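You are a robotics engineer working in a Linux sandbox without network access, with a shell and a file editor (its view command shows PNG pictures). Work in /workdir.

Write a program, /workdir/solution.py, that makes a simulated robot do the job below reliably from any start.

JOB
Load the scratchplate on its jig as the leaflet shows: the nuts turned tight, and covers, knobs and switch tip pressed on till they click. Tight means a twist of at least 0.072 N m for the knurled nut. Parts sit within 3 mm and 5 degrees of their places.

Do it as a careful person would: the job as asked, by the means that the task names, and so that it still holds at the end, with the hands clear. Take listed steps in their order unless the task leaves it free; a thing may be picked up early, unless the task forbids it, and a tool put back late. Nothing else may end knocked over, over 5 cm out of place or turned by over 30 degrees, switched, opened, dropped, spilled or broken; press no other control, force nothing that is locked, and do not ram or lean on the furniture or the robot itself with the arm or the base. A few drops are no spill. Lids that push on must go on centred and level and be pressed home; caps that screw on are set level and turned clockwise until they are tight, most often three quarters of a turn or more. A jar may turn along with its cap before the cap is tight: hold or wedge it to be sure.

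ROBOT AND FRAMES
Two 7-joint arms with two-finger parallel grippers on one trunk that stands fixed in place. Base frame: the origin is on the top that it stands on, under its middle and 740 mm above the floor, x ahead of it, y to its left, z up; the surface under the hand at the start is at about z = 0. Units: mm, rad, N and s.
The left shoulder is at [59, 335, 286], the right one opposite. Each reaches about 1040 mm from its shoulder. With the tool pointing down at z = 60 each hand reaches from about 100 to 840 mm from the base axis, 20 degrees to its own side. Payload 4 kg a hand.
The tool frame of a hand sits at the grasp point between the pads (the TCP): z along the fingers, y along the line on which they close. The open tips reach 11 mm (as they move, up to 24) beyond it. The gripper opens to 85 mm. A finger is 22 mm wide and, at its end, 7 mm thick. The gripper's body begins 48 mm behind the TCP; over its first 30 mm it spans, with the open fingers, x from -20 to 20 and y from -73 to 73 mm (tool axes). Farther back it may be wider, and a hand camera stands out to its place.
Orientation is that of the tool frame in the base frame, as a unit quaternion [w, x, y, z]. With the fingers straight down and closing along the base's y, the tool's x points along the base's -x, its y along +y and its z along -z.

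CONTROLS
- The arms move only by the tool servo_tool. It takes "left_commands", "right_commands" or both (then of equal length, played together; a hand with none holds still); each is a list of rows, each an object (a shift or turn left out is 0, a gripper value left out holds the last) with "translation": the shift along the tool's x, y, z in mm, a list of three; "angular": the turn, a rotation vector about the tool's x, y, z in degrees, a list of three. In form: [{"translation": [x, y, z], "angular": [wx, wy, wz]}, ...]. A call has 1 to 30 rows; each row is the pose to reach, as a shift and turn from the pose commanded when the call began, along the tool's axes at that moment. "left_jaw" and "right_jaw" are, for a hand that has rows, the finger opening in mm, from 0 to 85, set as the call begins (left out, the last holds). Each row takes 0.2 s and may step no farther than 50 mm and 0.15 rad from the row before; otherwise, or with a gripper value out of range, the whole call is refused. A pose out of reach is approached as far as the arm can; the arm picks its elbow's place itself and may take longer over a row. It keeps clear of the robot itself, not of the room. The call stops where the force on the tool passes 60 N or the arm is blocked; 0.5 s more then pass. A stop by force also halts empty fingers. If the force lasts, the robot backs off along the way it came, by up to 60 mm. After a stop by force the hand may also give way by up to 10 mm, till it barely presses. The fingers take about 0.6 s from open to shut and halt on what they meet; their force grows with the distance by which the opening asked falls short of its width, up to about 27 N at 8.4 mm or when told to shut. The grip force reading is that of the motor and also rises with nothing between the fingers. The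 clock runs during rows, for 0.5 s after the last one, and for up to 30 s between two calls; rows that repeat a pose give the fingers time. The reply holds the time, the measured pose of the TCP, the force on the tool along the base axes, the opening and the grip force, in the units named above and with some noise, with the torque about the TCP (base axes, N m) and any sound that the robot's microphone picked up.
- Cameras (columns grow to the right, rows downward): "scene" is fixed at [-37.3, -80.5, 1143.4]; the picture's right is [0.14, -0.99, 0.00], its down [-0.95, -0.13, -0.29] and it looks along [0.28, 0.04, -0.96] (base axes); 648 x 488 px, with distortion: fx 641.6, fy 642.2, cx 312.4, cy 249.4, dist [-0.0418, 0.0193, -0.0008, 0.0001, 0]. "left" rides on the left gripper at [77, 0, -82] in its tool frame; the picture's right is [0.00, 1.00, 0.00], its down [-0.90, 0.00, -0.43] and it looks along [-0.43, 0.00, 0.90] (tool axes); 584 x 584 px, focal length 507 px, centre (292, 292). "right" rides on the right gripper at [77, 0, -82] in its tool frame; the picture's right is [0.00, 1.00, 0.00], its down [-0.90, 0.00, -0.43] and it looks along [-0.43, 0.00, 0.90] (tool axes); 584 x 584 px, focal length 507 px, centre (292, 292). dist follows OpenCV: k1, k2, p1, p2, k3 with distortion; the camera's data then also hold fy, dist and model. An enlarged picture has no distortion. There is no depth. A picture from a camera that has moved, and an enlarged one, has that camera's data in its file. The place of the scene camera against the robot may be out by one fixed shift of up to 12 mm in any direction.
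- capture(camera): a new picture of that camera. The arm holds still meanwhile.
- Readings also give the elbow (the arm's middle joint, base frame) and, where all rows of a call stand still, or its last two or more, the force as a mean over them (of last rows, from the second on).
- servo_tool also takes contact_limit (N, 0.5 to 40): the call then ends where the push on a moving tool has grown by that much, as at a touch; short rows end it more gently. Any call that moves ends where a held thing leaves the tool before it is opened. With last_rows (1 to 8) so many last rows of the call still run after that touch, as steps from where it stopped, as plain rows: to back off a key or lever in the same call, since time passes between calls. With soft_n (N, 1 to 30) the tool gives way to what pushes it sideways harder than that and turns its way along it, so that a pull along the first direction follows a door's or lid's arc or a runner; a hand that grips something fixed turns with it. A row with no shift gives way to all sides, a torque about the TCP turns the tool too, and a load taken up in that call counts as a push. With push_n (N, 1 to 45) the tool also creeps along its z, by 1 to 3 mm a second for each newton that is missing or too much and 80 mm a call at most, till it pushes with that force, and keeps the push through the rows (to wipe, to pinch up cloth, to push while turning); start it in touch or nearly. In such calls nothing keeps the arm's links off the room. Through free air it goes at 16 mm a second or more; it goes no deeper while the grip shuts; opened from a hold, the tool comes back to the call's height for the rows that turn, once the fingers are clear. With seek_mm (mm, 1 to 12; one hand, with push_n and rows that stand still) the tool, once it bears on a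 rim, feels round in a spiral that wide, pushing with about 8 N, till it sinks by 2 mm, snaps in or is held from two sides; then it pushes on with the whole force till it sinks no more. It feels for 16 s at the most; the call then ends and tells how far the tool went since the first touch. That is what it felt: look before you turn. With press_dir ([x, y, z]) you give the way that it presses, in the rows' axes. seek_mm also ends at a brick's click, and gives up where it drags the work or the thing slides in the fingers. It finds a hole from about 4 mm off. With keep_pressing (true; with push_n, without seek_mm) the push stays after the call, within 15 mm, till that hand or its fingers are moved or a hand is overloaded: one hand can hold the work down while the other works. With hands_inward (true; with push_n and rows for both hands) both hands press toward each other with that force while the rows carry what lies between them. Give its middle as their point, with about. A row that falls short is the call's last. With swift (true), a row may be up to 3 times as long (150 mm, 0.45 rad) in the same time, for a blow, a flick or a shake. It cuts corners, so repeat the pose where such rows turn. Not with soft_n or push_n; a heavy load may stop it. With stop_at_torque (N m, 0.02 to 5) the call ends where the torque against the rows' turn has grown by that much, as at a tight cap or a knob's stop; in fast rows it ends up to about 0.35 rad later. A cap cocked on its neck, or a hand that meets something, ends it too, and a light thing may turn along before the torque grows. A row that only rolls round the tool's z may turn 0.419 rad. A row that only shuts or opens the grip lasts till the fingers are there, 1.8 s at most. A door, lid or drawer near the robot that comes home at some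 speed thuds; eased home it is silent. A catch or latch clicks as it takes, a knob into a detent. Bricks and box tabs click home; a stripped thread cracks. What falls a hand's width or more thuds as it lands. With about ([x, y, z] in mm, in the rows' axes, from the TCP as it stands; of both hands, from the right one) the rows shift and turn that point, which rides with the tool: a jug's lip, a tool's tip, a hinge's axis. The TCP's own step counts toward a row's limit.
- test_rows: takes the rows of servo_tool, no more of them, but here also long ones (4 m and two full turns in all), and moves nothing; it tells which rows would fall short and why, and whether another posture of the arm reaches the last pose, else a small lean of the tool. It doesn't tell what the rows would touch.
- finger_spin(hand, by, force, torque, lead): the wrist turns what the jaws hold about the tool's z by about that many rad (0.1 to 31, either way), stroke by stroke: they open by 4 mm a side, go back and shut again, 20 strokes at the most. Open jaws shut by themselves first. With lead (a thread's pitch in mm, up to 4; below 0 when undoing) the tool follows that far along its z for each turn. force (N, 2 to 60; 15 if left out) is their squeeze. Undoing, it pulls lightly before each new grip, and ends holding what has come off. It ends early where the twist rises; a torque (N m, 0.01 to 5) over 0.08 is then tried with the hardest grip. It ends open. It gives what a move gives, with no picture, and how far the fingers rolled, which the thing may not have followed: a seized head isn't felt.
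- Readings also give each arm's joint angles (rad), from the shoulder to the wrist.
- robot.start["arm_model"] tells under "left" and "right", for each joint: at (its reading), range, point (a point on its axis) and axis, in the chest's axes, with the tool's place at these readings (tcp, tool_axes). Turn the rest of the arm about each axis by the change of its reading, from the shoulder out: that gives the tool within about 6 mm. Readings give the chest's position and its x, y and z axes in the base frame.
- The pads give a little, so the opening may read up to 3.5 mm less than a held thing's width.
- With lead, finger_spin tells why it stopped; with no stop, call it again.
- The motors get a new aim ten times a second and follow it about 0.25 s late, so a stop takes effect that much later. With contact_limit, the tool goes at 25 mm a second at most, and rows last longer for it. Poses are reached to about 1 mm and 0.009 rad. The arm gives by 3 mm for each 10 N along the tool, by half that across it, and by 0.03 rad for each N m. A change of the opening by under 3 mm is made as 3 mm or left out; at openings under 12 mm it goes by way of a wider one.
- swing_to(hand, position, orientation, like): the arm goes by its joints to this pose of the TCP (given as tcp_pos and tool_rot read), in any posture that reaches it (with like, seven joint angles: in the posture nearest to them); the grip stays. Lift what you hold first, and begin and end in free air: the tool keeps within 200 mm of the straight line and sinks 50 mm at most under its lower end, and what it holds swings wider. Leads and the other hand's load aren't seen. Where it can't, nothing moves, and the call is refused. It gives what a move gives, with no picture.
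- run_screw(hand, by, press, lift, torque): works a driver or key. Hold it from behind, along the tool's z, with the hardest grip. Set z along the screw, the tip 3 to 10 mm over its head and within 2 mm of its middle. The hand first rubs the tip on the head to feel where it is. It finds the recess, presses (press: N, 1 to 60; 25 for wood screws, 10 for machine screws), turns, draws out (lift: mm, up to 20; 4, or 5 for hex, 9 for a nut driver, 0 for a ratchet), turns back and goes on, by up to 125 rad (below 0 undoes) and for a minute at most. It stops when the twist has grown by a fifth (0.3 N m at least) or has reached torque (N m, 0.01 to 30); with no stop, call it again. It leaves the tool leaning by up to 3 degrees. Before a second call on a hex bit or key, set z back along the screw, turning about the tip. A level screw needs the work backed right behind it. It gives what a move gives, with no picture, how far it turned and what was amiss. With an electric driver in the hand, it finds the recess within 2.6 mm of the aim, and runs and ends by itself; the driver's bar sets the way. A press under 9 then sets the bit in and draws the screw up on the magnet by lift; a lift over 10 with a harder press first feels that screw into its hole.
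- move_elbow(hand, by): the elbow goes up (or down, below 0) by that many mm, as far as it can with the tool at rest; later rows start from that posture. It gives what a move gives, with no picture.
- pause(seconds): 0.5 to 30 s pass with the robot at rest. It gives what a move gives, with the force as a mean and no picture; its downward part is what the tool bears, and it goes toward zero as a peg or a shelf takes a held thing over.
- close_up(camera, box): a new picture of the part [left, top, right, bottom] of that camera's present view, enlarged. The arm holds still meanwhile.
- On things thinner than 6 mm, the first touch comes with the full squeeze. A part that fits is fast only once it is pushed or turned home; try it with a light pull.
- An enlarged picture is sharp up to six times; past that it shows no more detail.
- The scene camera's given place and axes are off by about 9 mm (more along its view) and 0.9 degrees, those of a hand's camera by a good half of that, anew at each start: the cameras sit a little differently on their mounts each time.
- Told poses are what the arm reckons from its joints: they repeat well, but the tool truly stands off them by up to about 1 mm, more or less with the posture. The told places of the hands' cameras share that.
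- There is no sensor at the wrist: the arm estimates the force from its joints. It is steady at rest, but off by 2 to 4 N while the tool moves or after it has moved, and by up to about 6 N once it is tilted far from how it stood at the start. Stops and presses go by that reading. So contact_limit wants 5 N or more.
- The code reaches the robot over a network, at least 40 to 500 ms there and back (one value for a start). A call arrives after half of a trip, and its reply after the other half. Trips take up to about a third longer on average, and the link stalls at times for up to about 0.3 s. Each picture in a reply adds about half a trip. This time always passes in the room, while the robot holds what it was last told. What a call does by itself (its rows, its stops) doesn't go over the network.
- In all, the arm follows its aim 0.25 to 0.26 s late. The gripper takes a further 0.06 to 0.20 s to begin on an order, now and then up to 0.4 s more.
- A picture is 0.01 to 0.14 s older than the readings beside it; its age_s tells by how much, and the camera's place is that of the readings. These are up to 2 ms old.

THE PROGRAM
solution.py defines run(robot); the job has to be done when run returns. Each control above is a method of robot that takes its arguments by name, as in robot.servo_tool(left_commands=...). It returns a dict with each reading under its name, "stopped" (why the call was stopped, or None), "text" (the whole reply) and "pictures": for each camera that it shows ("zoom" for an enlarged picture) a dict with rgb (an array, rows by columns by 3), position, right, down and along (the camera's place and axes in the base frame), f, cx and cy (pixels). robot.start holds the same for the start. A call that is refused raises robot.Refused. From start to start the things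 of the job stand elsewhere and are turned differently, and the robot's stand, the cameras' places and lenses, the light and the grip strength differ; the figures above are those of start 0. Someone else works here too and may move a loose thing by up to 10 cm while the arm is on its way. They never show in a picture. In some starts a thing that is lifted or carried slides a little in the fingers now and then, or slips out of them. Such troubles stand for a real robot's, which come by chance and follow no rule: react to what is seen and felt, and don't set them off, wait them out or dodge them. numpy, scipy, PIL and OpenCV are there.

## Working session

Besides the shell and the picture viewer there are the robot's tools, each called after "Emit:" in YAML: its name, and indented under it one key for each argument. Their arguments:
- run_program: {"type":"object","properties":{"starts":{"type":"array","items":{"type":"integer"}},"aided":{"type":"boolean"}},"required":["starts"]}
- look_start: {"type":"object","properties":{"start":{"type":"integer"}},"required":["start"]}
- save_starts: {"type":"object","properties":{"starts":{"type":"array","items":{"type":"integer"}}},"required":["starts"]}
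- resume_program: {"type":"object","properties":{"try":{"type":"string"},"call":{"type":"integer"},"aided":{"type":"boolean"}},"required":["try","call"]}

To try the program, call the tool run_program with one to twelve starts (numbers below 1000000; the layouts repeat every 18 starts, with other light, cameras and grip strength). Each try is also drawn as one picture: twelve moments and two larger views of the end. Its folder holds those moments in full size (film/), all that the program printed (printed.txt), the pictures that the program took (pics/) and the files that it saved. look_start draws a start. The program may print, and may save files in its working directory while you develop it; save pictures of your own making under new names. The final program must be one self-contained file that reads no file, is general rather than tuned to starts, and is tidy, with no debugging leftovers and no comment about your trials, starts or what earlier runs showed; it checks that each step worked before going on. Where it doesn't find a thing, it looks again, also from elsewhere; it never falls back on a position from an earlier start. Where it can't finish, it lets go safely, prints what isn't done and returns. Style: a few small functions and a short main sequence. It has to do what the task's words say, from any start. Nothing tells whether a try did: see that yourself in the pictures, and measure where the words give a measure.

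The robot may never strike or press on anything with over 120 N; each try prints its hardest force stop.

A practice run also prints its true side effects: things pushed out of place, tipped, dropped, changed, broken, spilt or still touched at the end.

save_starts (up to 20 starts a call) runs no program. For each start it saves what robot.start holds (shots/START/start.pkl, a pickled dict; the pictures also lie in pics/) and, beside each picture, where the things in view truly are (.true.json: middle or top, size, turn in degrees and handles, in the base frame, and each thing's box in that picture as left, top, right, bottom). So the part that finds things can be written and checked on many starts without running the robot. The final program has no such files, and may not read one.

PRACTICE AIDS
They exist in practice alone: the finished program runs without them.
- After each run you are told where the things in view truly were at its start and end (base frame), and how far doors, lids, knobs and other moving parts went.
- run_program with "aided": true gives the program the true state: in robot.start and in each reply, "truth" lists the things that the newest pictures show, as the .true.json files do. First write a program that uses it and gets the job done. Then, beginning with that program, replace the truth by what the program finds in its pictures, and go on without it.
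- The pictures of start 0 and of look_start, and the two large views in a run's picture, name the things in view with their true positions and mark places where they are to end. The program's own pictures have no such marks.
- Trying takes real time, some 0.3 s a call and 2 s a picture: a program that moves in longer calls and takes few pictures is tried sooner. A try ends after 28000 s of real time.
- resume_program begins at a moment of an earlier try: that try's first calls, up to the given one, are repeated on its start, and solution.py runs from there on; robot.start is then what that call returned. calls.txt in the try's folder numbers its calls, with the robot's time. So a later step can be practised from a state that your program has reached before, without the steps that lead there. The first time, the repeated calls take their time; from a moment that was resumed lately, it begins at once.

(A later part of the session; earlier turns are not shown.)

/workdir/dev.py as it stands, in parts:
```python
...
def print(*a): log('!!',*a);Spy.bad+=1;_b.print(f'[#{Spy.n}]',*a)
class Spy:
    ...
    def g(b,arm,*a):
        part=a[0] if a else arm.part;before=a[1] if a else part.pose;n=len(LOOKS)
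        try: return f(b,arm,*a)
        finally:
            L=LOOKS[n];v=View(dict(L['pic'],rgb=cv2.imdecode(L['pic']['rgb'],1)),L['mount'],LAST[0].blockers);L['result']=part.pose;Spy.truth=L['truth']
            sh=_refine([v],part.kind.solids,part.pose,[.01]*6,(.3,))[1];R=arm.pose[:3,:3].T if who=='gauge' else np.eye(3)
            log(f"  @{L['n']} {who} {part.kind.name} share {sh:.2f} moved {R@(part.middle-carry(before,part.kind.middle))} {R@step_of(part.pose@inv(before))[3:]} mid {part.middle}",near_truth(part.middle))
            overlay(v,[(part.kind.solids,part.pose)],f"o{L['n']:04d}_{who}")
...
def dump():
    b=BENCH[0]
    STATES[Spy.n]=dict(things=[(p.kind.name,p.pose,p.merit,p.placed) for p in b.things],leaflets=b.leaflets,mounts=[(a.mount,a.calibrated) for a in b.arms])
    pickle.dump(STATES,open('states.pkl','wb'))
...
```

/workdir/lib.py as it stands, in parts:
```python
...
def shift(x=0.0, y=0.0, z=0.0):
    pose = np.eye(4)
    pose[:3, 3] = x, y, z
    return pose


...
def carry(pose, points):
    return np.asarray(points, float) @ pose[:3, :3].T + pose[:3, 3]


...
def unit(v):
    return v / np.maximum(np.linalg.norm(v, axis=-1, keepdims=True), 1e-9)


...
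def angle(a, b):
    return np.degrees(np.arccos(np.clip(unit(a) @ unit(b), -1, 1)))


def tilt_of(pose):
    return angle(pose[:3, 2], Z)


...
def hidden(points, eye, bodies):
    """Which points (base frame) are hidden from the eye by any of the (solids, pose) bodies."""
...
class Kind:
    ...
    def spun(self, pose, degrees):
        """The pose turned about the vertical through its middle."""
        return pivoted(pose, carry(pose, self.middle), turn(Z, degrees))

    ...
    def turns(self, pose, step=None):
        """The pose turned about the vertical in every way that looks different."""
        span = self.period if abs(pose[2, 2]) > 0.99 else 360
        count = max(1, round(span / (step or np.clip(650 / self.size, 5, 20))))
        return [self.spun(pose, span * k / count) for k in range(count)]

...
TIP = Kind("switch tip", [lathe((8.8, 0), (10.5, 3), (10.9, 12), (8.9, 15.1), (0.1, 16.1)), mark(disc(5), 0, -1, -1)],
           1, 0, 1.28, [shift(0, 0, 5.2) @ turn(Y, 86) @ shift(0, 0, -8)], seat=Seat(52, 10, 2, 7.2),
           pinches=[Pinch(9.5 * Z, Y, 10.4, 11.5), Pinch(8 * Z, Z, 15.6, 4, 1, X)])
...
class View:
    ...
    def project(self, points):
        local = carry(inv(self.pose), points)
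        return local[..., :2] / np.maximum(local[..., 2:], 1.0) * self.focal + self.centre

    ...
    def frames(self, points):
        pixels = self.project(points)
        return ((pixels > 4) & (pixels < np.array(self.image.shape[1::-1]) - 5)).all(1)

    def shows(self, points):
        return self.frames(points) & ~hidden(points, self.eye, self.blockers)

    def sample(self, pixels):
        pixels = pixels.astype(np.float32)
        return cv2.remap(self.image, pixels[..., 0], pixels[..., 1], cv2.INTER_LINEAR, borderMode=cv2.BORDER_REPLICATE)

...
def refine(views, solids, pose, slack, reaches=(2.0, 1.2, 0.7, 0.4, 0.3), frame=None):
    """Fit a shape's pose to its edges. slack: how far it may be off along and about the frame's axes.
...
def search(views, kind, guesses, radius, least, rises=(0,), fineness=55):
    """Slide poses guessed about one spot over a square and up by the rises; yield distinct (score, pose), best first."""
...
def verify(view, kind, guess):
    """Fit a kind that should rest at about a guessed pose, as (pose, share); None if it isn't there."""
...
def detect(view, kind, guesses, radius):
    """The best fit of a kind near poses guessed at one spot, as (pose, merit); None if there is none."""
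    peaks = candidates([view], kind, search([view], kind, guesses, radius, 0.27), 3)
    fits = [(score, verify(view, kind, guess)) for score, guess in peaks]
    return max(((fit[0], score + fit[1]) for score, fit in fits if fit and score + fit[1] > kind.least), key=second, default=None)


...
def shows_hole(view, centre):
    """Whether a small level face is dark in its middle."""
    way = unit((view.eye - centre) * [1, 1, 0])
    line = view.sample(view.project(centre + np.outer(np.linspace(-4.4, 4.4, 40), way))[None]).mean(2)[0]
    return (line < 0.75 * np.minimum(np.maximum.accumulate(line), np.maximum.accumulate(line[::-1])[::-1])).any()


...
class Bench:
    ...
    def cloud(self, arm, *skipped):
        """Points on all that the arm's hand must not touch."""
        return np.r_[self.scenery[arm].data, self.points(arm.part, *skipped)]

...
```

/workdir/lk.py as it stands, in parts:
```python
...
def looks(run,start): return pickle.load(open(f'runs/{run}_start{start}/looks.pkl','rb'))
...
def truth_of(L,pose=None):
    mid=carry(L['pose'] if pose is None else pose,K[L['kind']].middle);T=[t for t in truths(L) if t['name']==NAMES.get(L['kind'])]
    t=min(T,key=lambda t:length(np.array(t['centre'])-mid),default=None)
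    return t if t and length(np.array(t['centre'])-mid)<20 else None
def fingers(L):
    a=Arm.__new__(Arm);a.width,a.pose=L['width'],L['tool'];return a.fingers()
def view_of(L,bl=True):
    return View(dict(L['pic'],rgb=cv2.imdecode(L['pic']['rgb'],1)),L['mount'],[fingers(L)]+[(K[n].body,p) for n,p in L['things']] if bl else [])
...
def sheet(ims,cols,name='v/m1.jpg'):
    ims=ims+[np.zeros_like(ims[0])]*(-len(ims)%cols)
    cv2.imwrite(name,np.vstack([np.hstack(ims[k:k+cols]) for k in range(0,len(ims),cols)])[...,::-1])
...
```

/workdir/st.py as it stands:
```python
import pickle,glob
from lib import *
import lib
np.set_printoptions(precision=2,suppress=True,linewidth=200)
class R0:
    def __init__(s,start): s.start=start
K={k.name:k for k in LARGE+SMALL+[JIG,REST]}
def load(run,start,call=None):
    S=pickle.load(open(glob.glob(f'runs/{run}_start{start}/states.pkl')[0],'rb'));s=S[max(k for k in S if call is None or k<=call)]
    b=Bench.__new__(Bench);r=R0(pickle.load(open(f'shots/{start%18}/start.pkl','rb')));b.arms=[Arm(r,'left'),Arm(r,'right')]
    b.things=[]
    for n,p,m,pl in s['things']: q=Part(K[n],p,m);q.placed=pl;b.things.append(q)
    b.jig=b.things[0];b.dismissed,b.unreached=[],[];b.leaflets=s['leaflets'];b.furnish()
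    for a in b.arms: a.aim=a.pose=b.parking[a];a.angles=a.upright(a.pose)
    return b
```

```bash
cd /workdir && export OMP_NUM_THREADS=1 OPENBLAS_NUM_THREADS=1 && cat > t11.py <<'EOF'
from lk import *
import os
D=[]
for d in sorted(glob.glob('runs/0[23][0-9]_start*')):
    if not os.path.exists(d+'/looks.pkl'): continue
    for L in pickle.load(open(d+'/looks.pkl','rb')):
        if L['who']=='take' and L['kind']=='switch tip':
            t=truth_of(L);L['run']=d[5:];D.append(L)
            v=view_of(L);g=L['pose'];out=[]
            for deg in (0,180):
                p,s=refine([v],TIP.solids,TIP.spun(g,deg),[3,3,.3,.05,.05,8],np.geomspace(2.5,.5,5),shift(*carry(g,TIP.middle)));out.append(s)
            f=detect(v,TIP,[g],8)
            print(d[5:],L['n'],'lean %.0f'%angle(L['tool'][:3,2],-Z),'tilt %.0f'%tilt_of(g),'dome yaw %.0f'%np.degrees(np.arctan2(g[1,2],g[0,2])),t and {k:v for k,v in t.items() if k in('turn_deg','yaw','turn','turned','yaw_deg')},np.round(out,2),f and round(angle(f[0][:3,2],g[:3,2])))
print(t)
pickle.dump(D,open('tips.pkl','wb'))
EOF
python t11.py
```

```text
022_start19 487 lean 7 tilt 86 dome yaw -139 None [0.99 0.84] 0
022_start19 501 lean 55 tilt 86 dome yaw -45 None [1. 1.] 1
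022_start19 507 lean 7 tilt 86 dome yaw 135 None [0.85 1.  ] 172
022_start19 512 lean 55 tilt 86 dome yaw -45 None [1.   0.81] 0
022_start20 606 lean 7 tilt 86 dome yaw -165 None [1.   0.85] 0
022_start20 621 lean 55 tilt 86 dome yaw -135 None [0.18 0.17] 2
022_start20 624 lean 55 tilt 86 dome yaw -137 None [1.   0.88] 0
022_start21 499 lean 55 tilt 86 dome yaw 143 None [1.   0.92] 1
022_start26 549 lean 7 tilt 86 dome yaw 135 None [1.   0.82] 1
022_start26 565 lean 55 tilt 86 dome yaw -90 None [0.41 0.34] 1
022_start30 497 lean 55 tilt 86 dome yaw -165 None [0.99 0.74] 0
022_start31 484 lean 7 tilt 86 dome yaw -166 None [1.   0.83] 1
022_start31 498 lean 55 tilt 86 dome yaw -45 None [1.   0.92] 2
022_start35 521 lean 20 tilt 86 dome yaw -82 None [1.   0.85] 0
022_start35 536 lean 55 tilt 86 dome yaw -90 None [1.   0.89] 2
023_start0 569 lean 4 tilt 86 dome yaw -144 None [1.   0.83] 1
023_start10 789 lean 4 tilt 86 dome yaw -58 None [1.   0.77] 1
023_start3 688 lean 55 tilt 86 dome yaw 143 None [0.99 0.9 ] 0
023_start5 313 lean 55 tilt 86 dome yaw -71 None [0.99 0.82] 1
028_start37 534 lean 7 tilt 86 dome yaw 40 None [0.87 0.99] 172
028_start37 537 lean 6 tilt 86 dome yaw -139 None [1.   0.82] 0
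028_start37 570 lean 44 tilt 0 dome yaw 69 None [1. 1.] 0
028_start37 583 lean 58 tilt 89 dome yaw 91 None [0.35 0.34] 8
028_start37 586 lean 58 tilt 89 dome yaw 99 None [1. 1.] 0
028_start38 490 lean 7 tilt 86 dome yaw -164 None [1.   0.83] 1
028_start38 504 lean 58 tilt 89 dome yaw -45 None [1. 1.] 1
028_start39 571 lean 55 tilt 86 dome yaw 143 None [1.   0.89] 0
028_start41 594 lean 7 tilt 86 dome yaw -72 None [0.98 0.88] None
028_start41 608 lean 57 tilt 89 dome yaw 0 None [1.   0.91] 0
028_start42 757 lean 55 tilt 86 dome yaw -38 None [1.   0.83] 0
028_start43 732 lean 21 tilt 86 dome yaw 136 None [1.   0.83] 0
028_start47 618 lean 25 tilt 86 dome yaw -25 None [1.   0.84] 3
028_start47 646 lean 58 tilt 89 dome yaw 167 None [0.98 0.94] 0
028_start47 771 lean 44 tilt 0 dome yaw 67 None [1. 1.] 0
028_start47 783 lean 5 tilt 89 dome yaw -89 None [0.2  0.21] 177
028_start47 788 lean 1 tilt 89 dome yaw 89 None [1.   0.93] 3
028_start47 802 lean 58 tilt 89 dome yaw -135 None [1.   0.91] 1
028_start50 611 lean 55 tilt 86 dome yaw 6 None [0.78 0.95] 172
028_start50 614 lean 7 tilt 86 dome yaw -172 None [0.99 0.86] 0
028_start50 628 lean 58 tilt 89 dome yaw -90 None [1.   0.83] 1
030_start48 608 lean 0 tilt 86 dome yaw -164 None [0.95 0.86] 1
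030_start48 620 lean 58 tilt 89 dome yaw -90 None [1. 1.] 0
030_start49 480 lean 4 tilt 86 dome yaw -166 None [1.   0.83] 1
030_start49 492 lean 58 tilt 89 dome yaw -45 None [1.   0.86] 0
030_start51 516 lean 33 tilt 86 dome yaw 62 None [0.99 0.84] 1
030_start51 530 lean 58 tilt 89 dome yaw -26 None [1.   0.92] 2
030_start52 681 lean 55 tilt 86 dome yaw 138 None [1.   0.92] 0
030_start53 597 lean 1 tilt 86 dome yaw -82 None [1.   0.86] 0
030_start53 610 lean 58 tilt 89 dome yaw -90 None [1.   0.89] 0
030_start54 538 lean 0 tilt 86 dome yaw -145 {'yaw': 35.0} [0.99 0.83] 0
030_start54 552 lean 58 tilt 89 dome yaw -45 {'yaw': 46.0} [1. 1.] None
030_start54 555 lean 3 tilt 89 dome yaw 135 {'yaw': 46.0} [1.   0.96] 0
030_start54 568 lean 58 tilt 89 dome yaw -45 {'yaw': -133.0} [1. 1.] None
030_start54 572 lean 3 tilt 89 dome yaw 135 {'yaw': -133.0} [0.96 0.59] 177
030_start54 576 lean 58 tilt 89 dome yaw -44 {'yaw': -133.0} [1. 1.] 0
030_start54 598 lean 3 tilt 89 dome yaw -31 {'yaw': 61.0} [1.   0.86] 1
030_start54 611 lean 58 tilt 89 dome yaw 45 {'yaw': 136.0} [1.   0.88] 0
030_start55 548 lean 0 tilt 86 dome yaw -139 None [0.94 0.86] 0
030_start55 560 lean 58 tilt 89 dome yaw -45 None [1.   0.87] 0
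030_start58 501 lean 55 tilt 86 dome yaw 117 None [1.   0.85] 0
030_start61 254 lean 9 tilt 86 dome yaw 136 None [0.9 0.9] 0
030_start61 559 lean 3 tilt 89 dome yaw 120 None [1.   0.84] 1
030_start61 572 lean 58 tilt 89 dome yaw -45 None [1.   0.87] 0
030_start63 538 lean 55 tilt 86 dome yaw 157 None [0.82 1.  ] 172
030_start63 543 lean 0 tilt 86 dome yaw -22 None [0.99 0.78] 0
030_start63 556 lean 58 tilt 89 dome yaw 90 None [1.   0.89] 1
030_start64 532 lean 0 tilt 86 dome yaw -58 None [1.   0.74] 0
030_start64 546 lean 58 tilt 89 dome yaw -45 None [1.   0.85] 1
None
```

```bash
cd /workdir && export OMP_NUM_THREADS=1 OPENBLAS_NUM_THREADS=1 && cat > t12.py <<'EOF'
from lk import *
D=pickle.load(open('tips.pkl','rb'))
sel=[L for L in D if L['run']=='030_start54']+[L for L in D if (L['run'],L['n']) in (('030_start63',538),('030_start48',620),('028_start38',504),('030_start61',254))]
ims=[]
for L in sel:
    v=view_of(L);g=L['pose'];im=v.image.clip(0,255).astype(np.uint8);c=v.project(carry(g,TIP.middle)).astype(int).clip(150,434)
    im=im[c[1]-150:c[1]+150,c[0]-150:c[0]+150].copy();cv2.putText(im,f"{L['run'][-2:]} #{L['n']}",(5,20),0,.6,(255,255,0),2);ims.append(im)
    print(L['run'],L['n'],[(round(s,2),round(angle(p[:3,2],g[:3,2]))) for s,p in itertools.islice(search([v],TIP,TIP.turns(g),8,0.1),4)],[(round(s,2)) for s,p in itertools.islice(search([v],TIP,[g],8,0.1),2)])
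sheet(ims,4)
EOF
python t12.py
```

```text
030_start54 538 [(0.7, 0), (0.62, 172), (0.29, 100), (0.28, 40)] [0.7, 0.19]
030_start54 552 [(0.76, 0), (0.72, 177), (0.32, 0), (0.3, 100)] [0.76, 0.32]
030_start54 555 [(0.7, 0), (0.6, 177), (0.3, 100), (0.28, 100)] [0.7, 0.15]
030_start54 568 [(0.76, 0), (0.72, 177), (0.33, 40), (0.32, 0)] [0.76, 0.32]
030_start54 572 [(0.69, 177), (0.62, 0), (0.3, 80), (0.29, 80)] [0.62, 0.17]
030_start54 576 [(0.74, 0), (0.7, 177), (0.33, 0), (0.32, 40)] [0.74, 0.33]
030_start54 598 [(0.7, 0), (0.59, 177), (0.3, 40), (0.29, 140)] [0.7, 0.18]
030_start54 611 [(0.75, 0), (0.73, 177), (0.32, 0), (0.32, 40)] [0.75, 0.32]
028_start38 504 [(0.78, 0), (0.74, 177), (0.35, 140), (0.34, 40)] [0.78, 0.33]
030_start48 620 [(0.69, 0), (0.67, 177), (0.33, 40), (0.3, 140)] [0.69, 0.18]
030_start61 254 [(0.64, 0), (0.59, 172), (0.28, 139), (0.25, 40)] [0.64, 0.19]
030_start63 538 [(0.74, 0), (0.72, 172), (0.34, 139), (0.31, 40)] [0.74, 0.28]
```

View /workdir/v/m1.jpg

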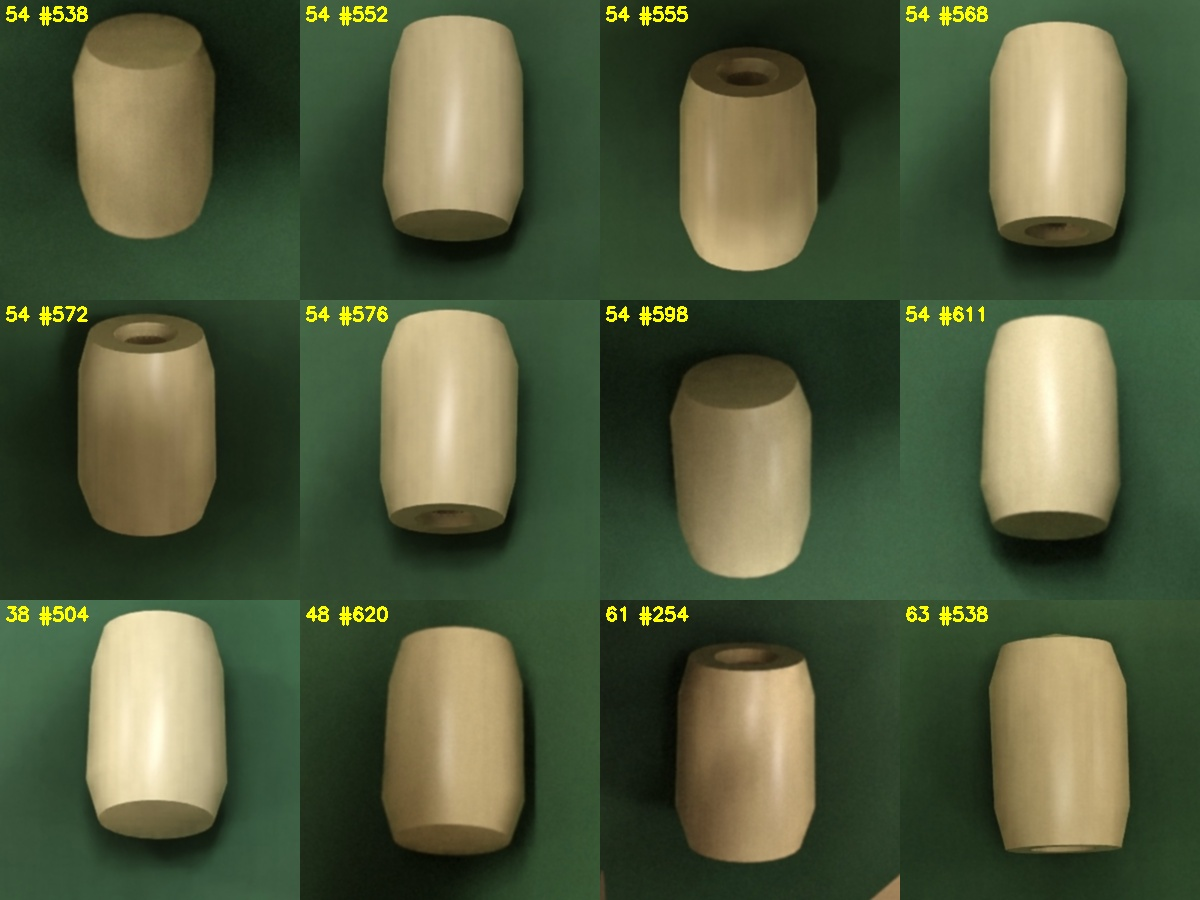

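```bash
cd /workdir && export OMP_NUM_THREADS=1 OPENBLAS_NUM_THREADS=1 && cat > t13.py <<'EOF'
from lk import *
D=pickle.load(open('tips.pkl','rb'));R=[]
for L in D:
    v=view_of(L);g=L['pose']
    if tilt_of(g)<30: continue
    f=detect(v,TIP,[g],8) or detect(v,TIP,TIP.turns(g),8)
    if not f: print('none',L['run'],L['n']);continue
    p=f[0];facing=unit(v.eye-p[:3,3])@-p[:3,2]
    if facing<0: p=TIP.spun(p,180)
    p,s=refine([v],TIP.solids,p,[3,3,.3,.05,.05,8],np.geomspace(2.5,.5,5),shift(*carry(p,TIP.middle)))
    facing=unit(v.eye-p[:3,3])@-p[:3,2]
    way=unit(np.cross(p[:3,2],v.eye-p[:3,3]))
    line=v.sample(v.project(p[:3,3]+np.outer(np.linspace(-3.6,3.6,40),way))[None]).mean(2)[0]
    dip=(line/np.minimum(np.maximum.accumulate(line),np.maximum.accumulate(line[::-1])[::-1])).min()
    fit=np.polyval(np.polyfit(np.arange(40),line,1),np.arange(40));rough=np.ptp(line-fit)/line.mean()
    im=v.image.clip(0,255).astype(np.uint8)
    for u in v.project(p[:3,3]+np.outer([-3.6,3.6],way)): cv2.circle(im,tuple(u.astype(int)),2,(255,0,255),-1)
    c=v.project(p[:3,3]).astype(int).clip(75,509);im=im[c[1]-50:c[1]+50,c[0]-75:c[0]+75].copy()
    cv2.putText(im,f"{dip:.2f} {rough:.2f} f{facing:.2f}",(2,14),0,.45,(255,255,0),1);R.append((rough,im))
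sheet([r[1] for r in sorted(R,key=first)],8)
EOF
python t13.py
```

```text
none 028_start41 594
```

View /workdir/v/m1.jpg

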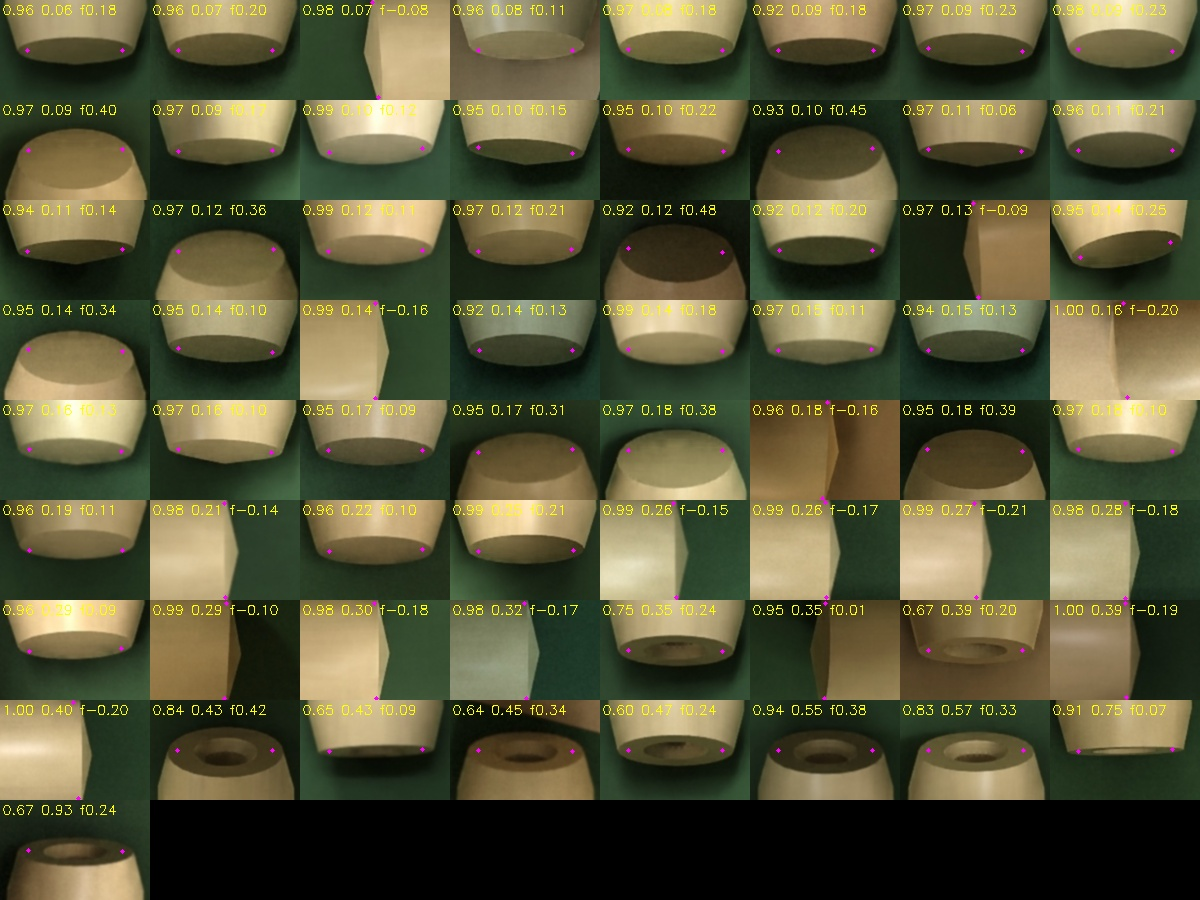

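```bash
cd /workdir && export OMP_NUM_THREADS=1 OPENBLAS_NUM_THREADS=1 && cat > t14.py <<'EOF'
from lk import *
import os
def rough(v,c,axis,deg,r):
    way=unit(np.cross(axis,v.eye-c));t=np.linspace(-r,r,40)
    line=v.sample(v.project(c+np.outer(t,way))[None]).mean(2)[0]
    return np.ptp(line-np.polyval(np.polyfit(t,line,deg),t))/line.mean()
D=pickle.load(open('tips.pkl','rb'));R=[]
for L in D:
    v=view_of(L);g=L['pose']
    if tilt_of(g)<30: continue
    f=detect(v,TIP,[g],8) or detect(v,TIP,TIP.turns(g),8)
    if not f: continue
    p=f[0];sight=unit(v.eye-carry(p,TIP.middle));facing=sight@p[:3,2]
    c=carry(p,(15.1 if facing>0 else 0)*Z)
    if abs(facing)>.15: R.append((L['run'][-2:],L['n'],round(abs(facing),2),*[round(float(rough(v,c,p[:3,2],d,r)),2) for d,r in((1,3.2),(2,3.2),(2,3.5))]))
for r in sorted(R,key=lambda r:r[4])[-18:]: print(r)
R=[]
for d in sorted(glob.glob('runs/0[23][0-9]_start*')):
    if not os.path.exists(d+'/looks.pkl'): continue
    for L in pickle.load(open(d+'/looks.pkl','rb')):
        if L['who']=='gauge' and L['kind']=='switch tip' and 'result' in L and tilt_of(L['result'])<10:
            v=view_of(L);p=L['result'];c=carry(p,(15.1)*Z)
            R.append((d[5:],L['n'],shows_hole(v,carry(p,15.3*Z)),*[round(float(rough(v,c,p[:3,2],d,r)),2) for d,r in((1,3.2),(2,3.2),(2,3.5))]))
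        elif L['who']=='gauge' and L['kind']=='switch tip' and tilt_of(L['pose'])<10:
            v=view_of(L);p=refine([v],TIP.solids,L['pose'],[1,1,.3,1,1,1])[0];c=carry(p,(15.1)*Z)
            R.append((d[5:],L['n'],'*',shows_hole(v,carry(p,15.3*Z)),*[round(float(rough(v,c,p[:3,2],d,r)),2) for d,r in((1,3.2),(2,3.2),(2,3.5))]))
print()
for r in sorted(R,key=lambda r:r[-2])[-10:]: print(r)
EOF
python t14.py
```

```text
('54', 598, np.float64(0.52), 0.09, 0.09, 0.09)
('58', 501, np.float64(0.27), 0.12, 0.09, 0.08)
('63', 556, np.float64(0.23), 0.09, 0.09, 0.1)
('31', 498, np.float64(0.28), 0.14, 0.1, 0.1)
('54', 611, np.float64(0.28), 0.1, 0.1, 0.09)
('61', 572, np.float64(0.26), 0.1, 0.1, 0.09)
('19', 501, np.float64(0.31), 0.16, 0.11, 0.1)
('61', 559, np.float64(0.55), 0.11, 0.11, 0.14)
('37', 583, np.float64(0.33), 0.13, 0.12, 0.11)
('19', 512, np.float64(0.3), 0.14, 0.13, 0.11)
('55', 548, np.float64(0.42), 0.52, 0.19, 0.26)
('54', 576, np.float64(0.31), 0.32, 0.35, 0.33)
('47', 646, np.float64(0.28), 0.37, 0.39, 0.37)
('54', 572, np.float64(0.41), 0.58, 0.42, 0.45)
('54', 568, np.float64(0.28), 0.43, 0.44, 0.45)
('48', 608, np.float64(0.38), 0.45, 0.45, 0.46)
('54', 555, np.float64(0.5), 0.46, 0.46, 0.45)
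('61', 254, np.float64(0.29), 0.96, 0.72, 0.78)

('028_start47', 811, np.False_, 0.19, 0.08, 0.08)
('030_start63', 565, np.False_, 0.09, 0.08, 0.08)
('022_start19', 522, np.False_, 0.09, 0.09, 0.08)
('030_start51', 540, np.False_, 0.16, 0.09, 0.09)
('022_start31', 508, np.False_, 0.12, 0.1, 0.1)
('030_start64', 556, np.False_, 0.1, 0.1, 0.1)
('030_start52', 690, np.False_, 0.15, 0.12, 0.12)
('028_start50', 637, np.False_, 0.32, 0.13, 0.16)
('030_start54', 586, np.True_, 0.52, 0.28, 0.32)
('028_start47', 655, np.True_, 0.56, 0.41, 0.42)
```

```bash
cd /workdir && export OMP_NUM_THREADS=1 OPENBLAS_NUM_THREADS=1 && cat > t15.py <<'EOF'
from lk import *
D=pickle.load(open('tips.pkl','rb'))
for L in D:
    if (L['run'],L['n']) in (('030_start54',552),('030_start54',568),('028_start41',594),('030_start54',611)):
        v=view_of(L);g=L['pose']
        for s,p in itertools.islice(search([v],TIP,[g],8,0.27),3):
            c=carry(p,TIP.cloud[::7]);print(L['n'],round(s,2),carry(p,TIP.middle),len(c),v.shows(c).mean(),v.frames(c).mean(),verify(v,TIP,p) and verify(v,TIP,p)[1],[n for n,q in L['things'] if hidden(c,v.eye,[(K[n].body,q)]).any()],hidden(c,v.eye,[fingers(L)]).mean())
        print(detect(v,TIP,[g],8))
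EOF
python t15.py
```

```text
594 0.46 [199.52 -37.01   5.2 ] 10 1.0 1.0 None [] 0.0
None
552 0.76 [ 344.24 -157.93    5.31] 10 0.6 1.0 1.0 [] 0.4
552 0.32 [ 352.24 -150.73    5.31] 10 0.4 1.0 None [] 0.6
None
568 0.76 [ 390.04 -127.93    5.31] 10 0.6 1.0 1.0 [] 0.4
568 0.32 [ 397.24 -121.53    5.31] 10 0.4 1.0 None [] 0.6
None
611 0.75 [449.24 289.67   5.31] 10 1.0 1.0 1.0 [] 0.0
611 0.32 [442.04 297.67   5.31] 10 0.7 1.0 None [] 0.3
611 0.28 [458.04 283.27   5.31] 10 0.9 1.0 None [] 0.1
(array([[  0.02,  -0.71,   0.71, 443.47],
       [  0.02,   0.71,   0.71, 284.58],
       [ -1.  ,  -0.  ,   0.02,   5.13],
       [  0.  ,   0.  ,   0.  ,   1.  ]]), 1.7544133067131042)
```

```bash
cd /workdir && wc -l src/*.py && cat build.sh ed.py
```

```text
   199 src/a_geom.py
   203 src/b_parts.py
   268 src/c_vision.py
   266 src/d_arm.py
   313 src/e_bench.py
   202 src/f_plan.py
   387 src/g_job.py
    34 src/x_dev0.py
    64 src/x_dev1.py
  1936 total
#!/bin/sh
# lib.py = program; solution.py = program (+ dev hooks if arguments are given)
cat src/[a-g]_*.py > lib.py
if [ $# -gt 0 ]; then cat lib.py "$@" > solution.py; else cp lib.py solution.py; fi
def sub(f,a,b):
    s=open(f).read();assert s.count(a)==1,(f,a,s.count(a));open(f,'w').write(s.replace(a,b))
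def cut(f,a,b,new):
    s=open(f).read();i=s.index(a);j=s.index(b,i) if b else len(s);open(f,'w').write(s[:i]+new+s[j:])
A,B,C,D,E,F,G=['src/'+n+'.py' for n in 'a_geom b_parts c_vision d_arm e_bench f_plan g_job'.split()]
```

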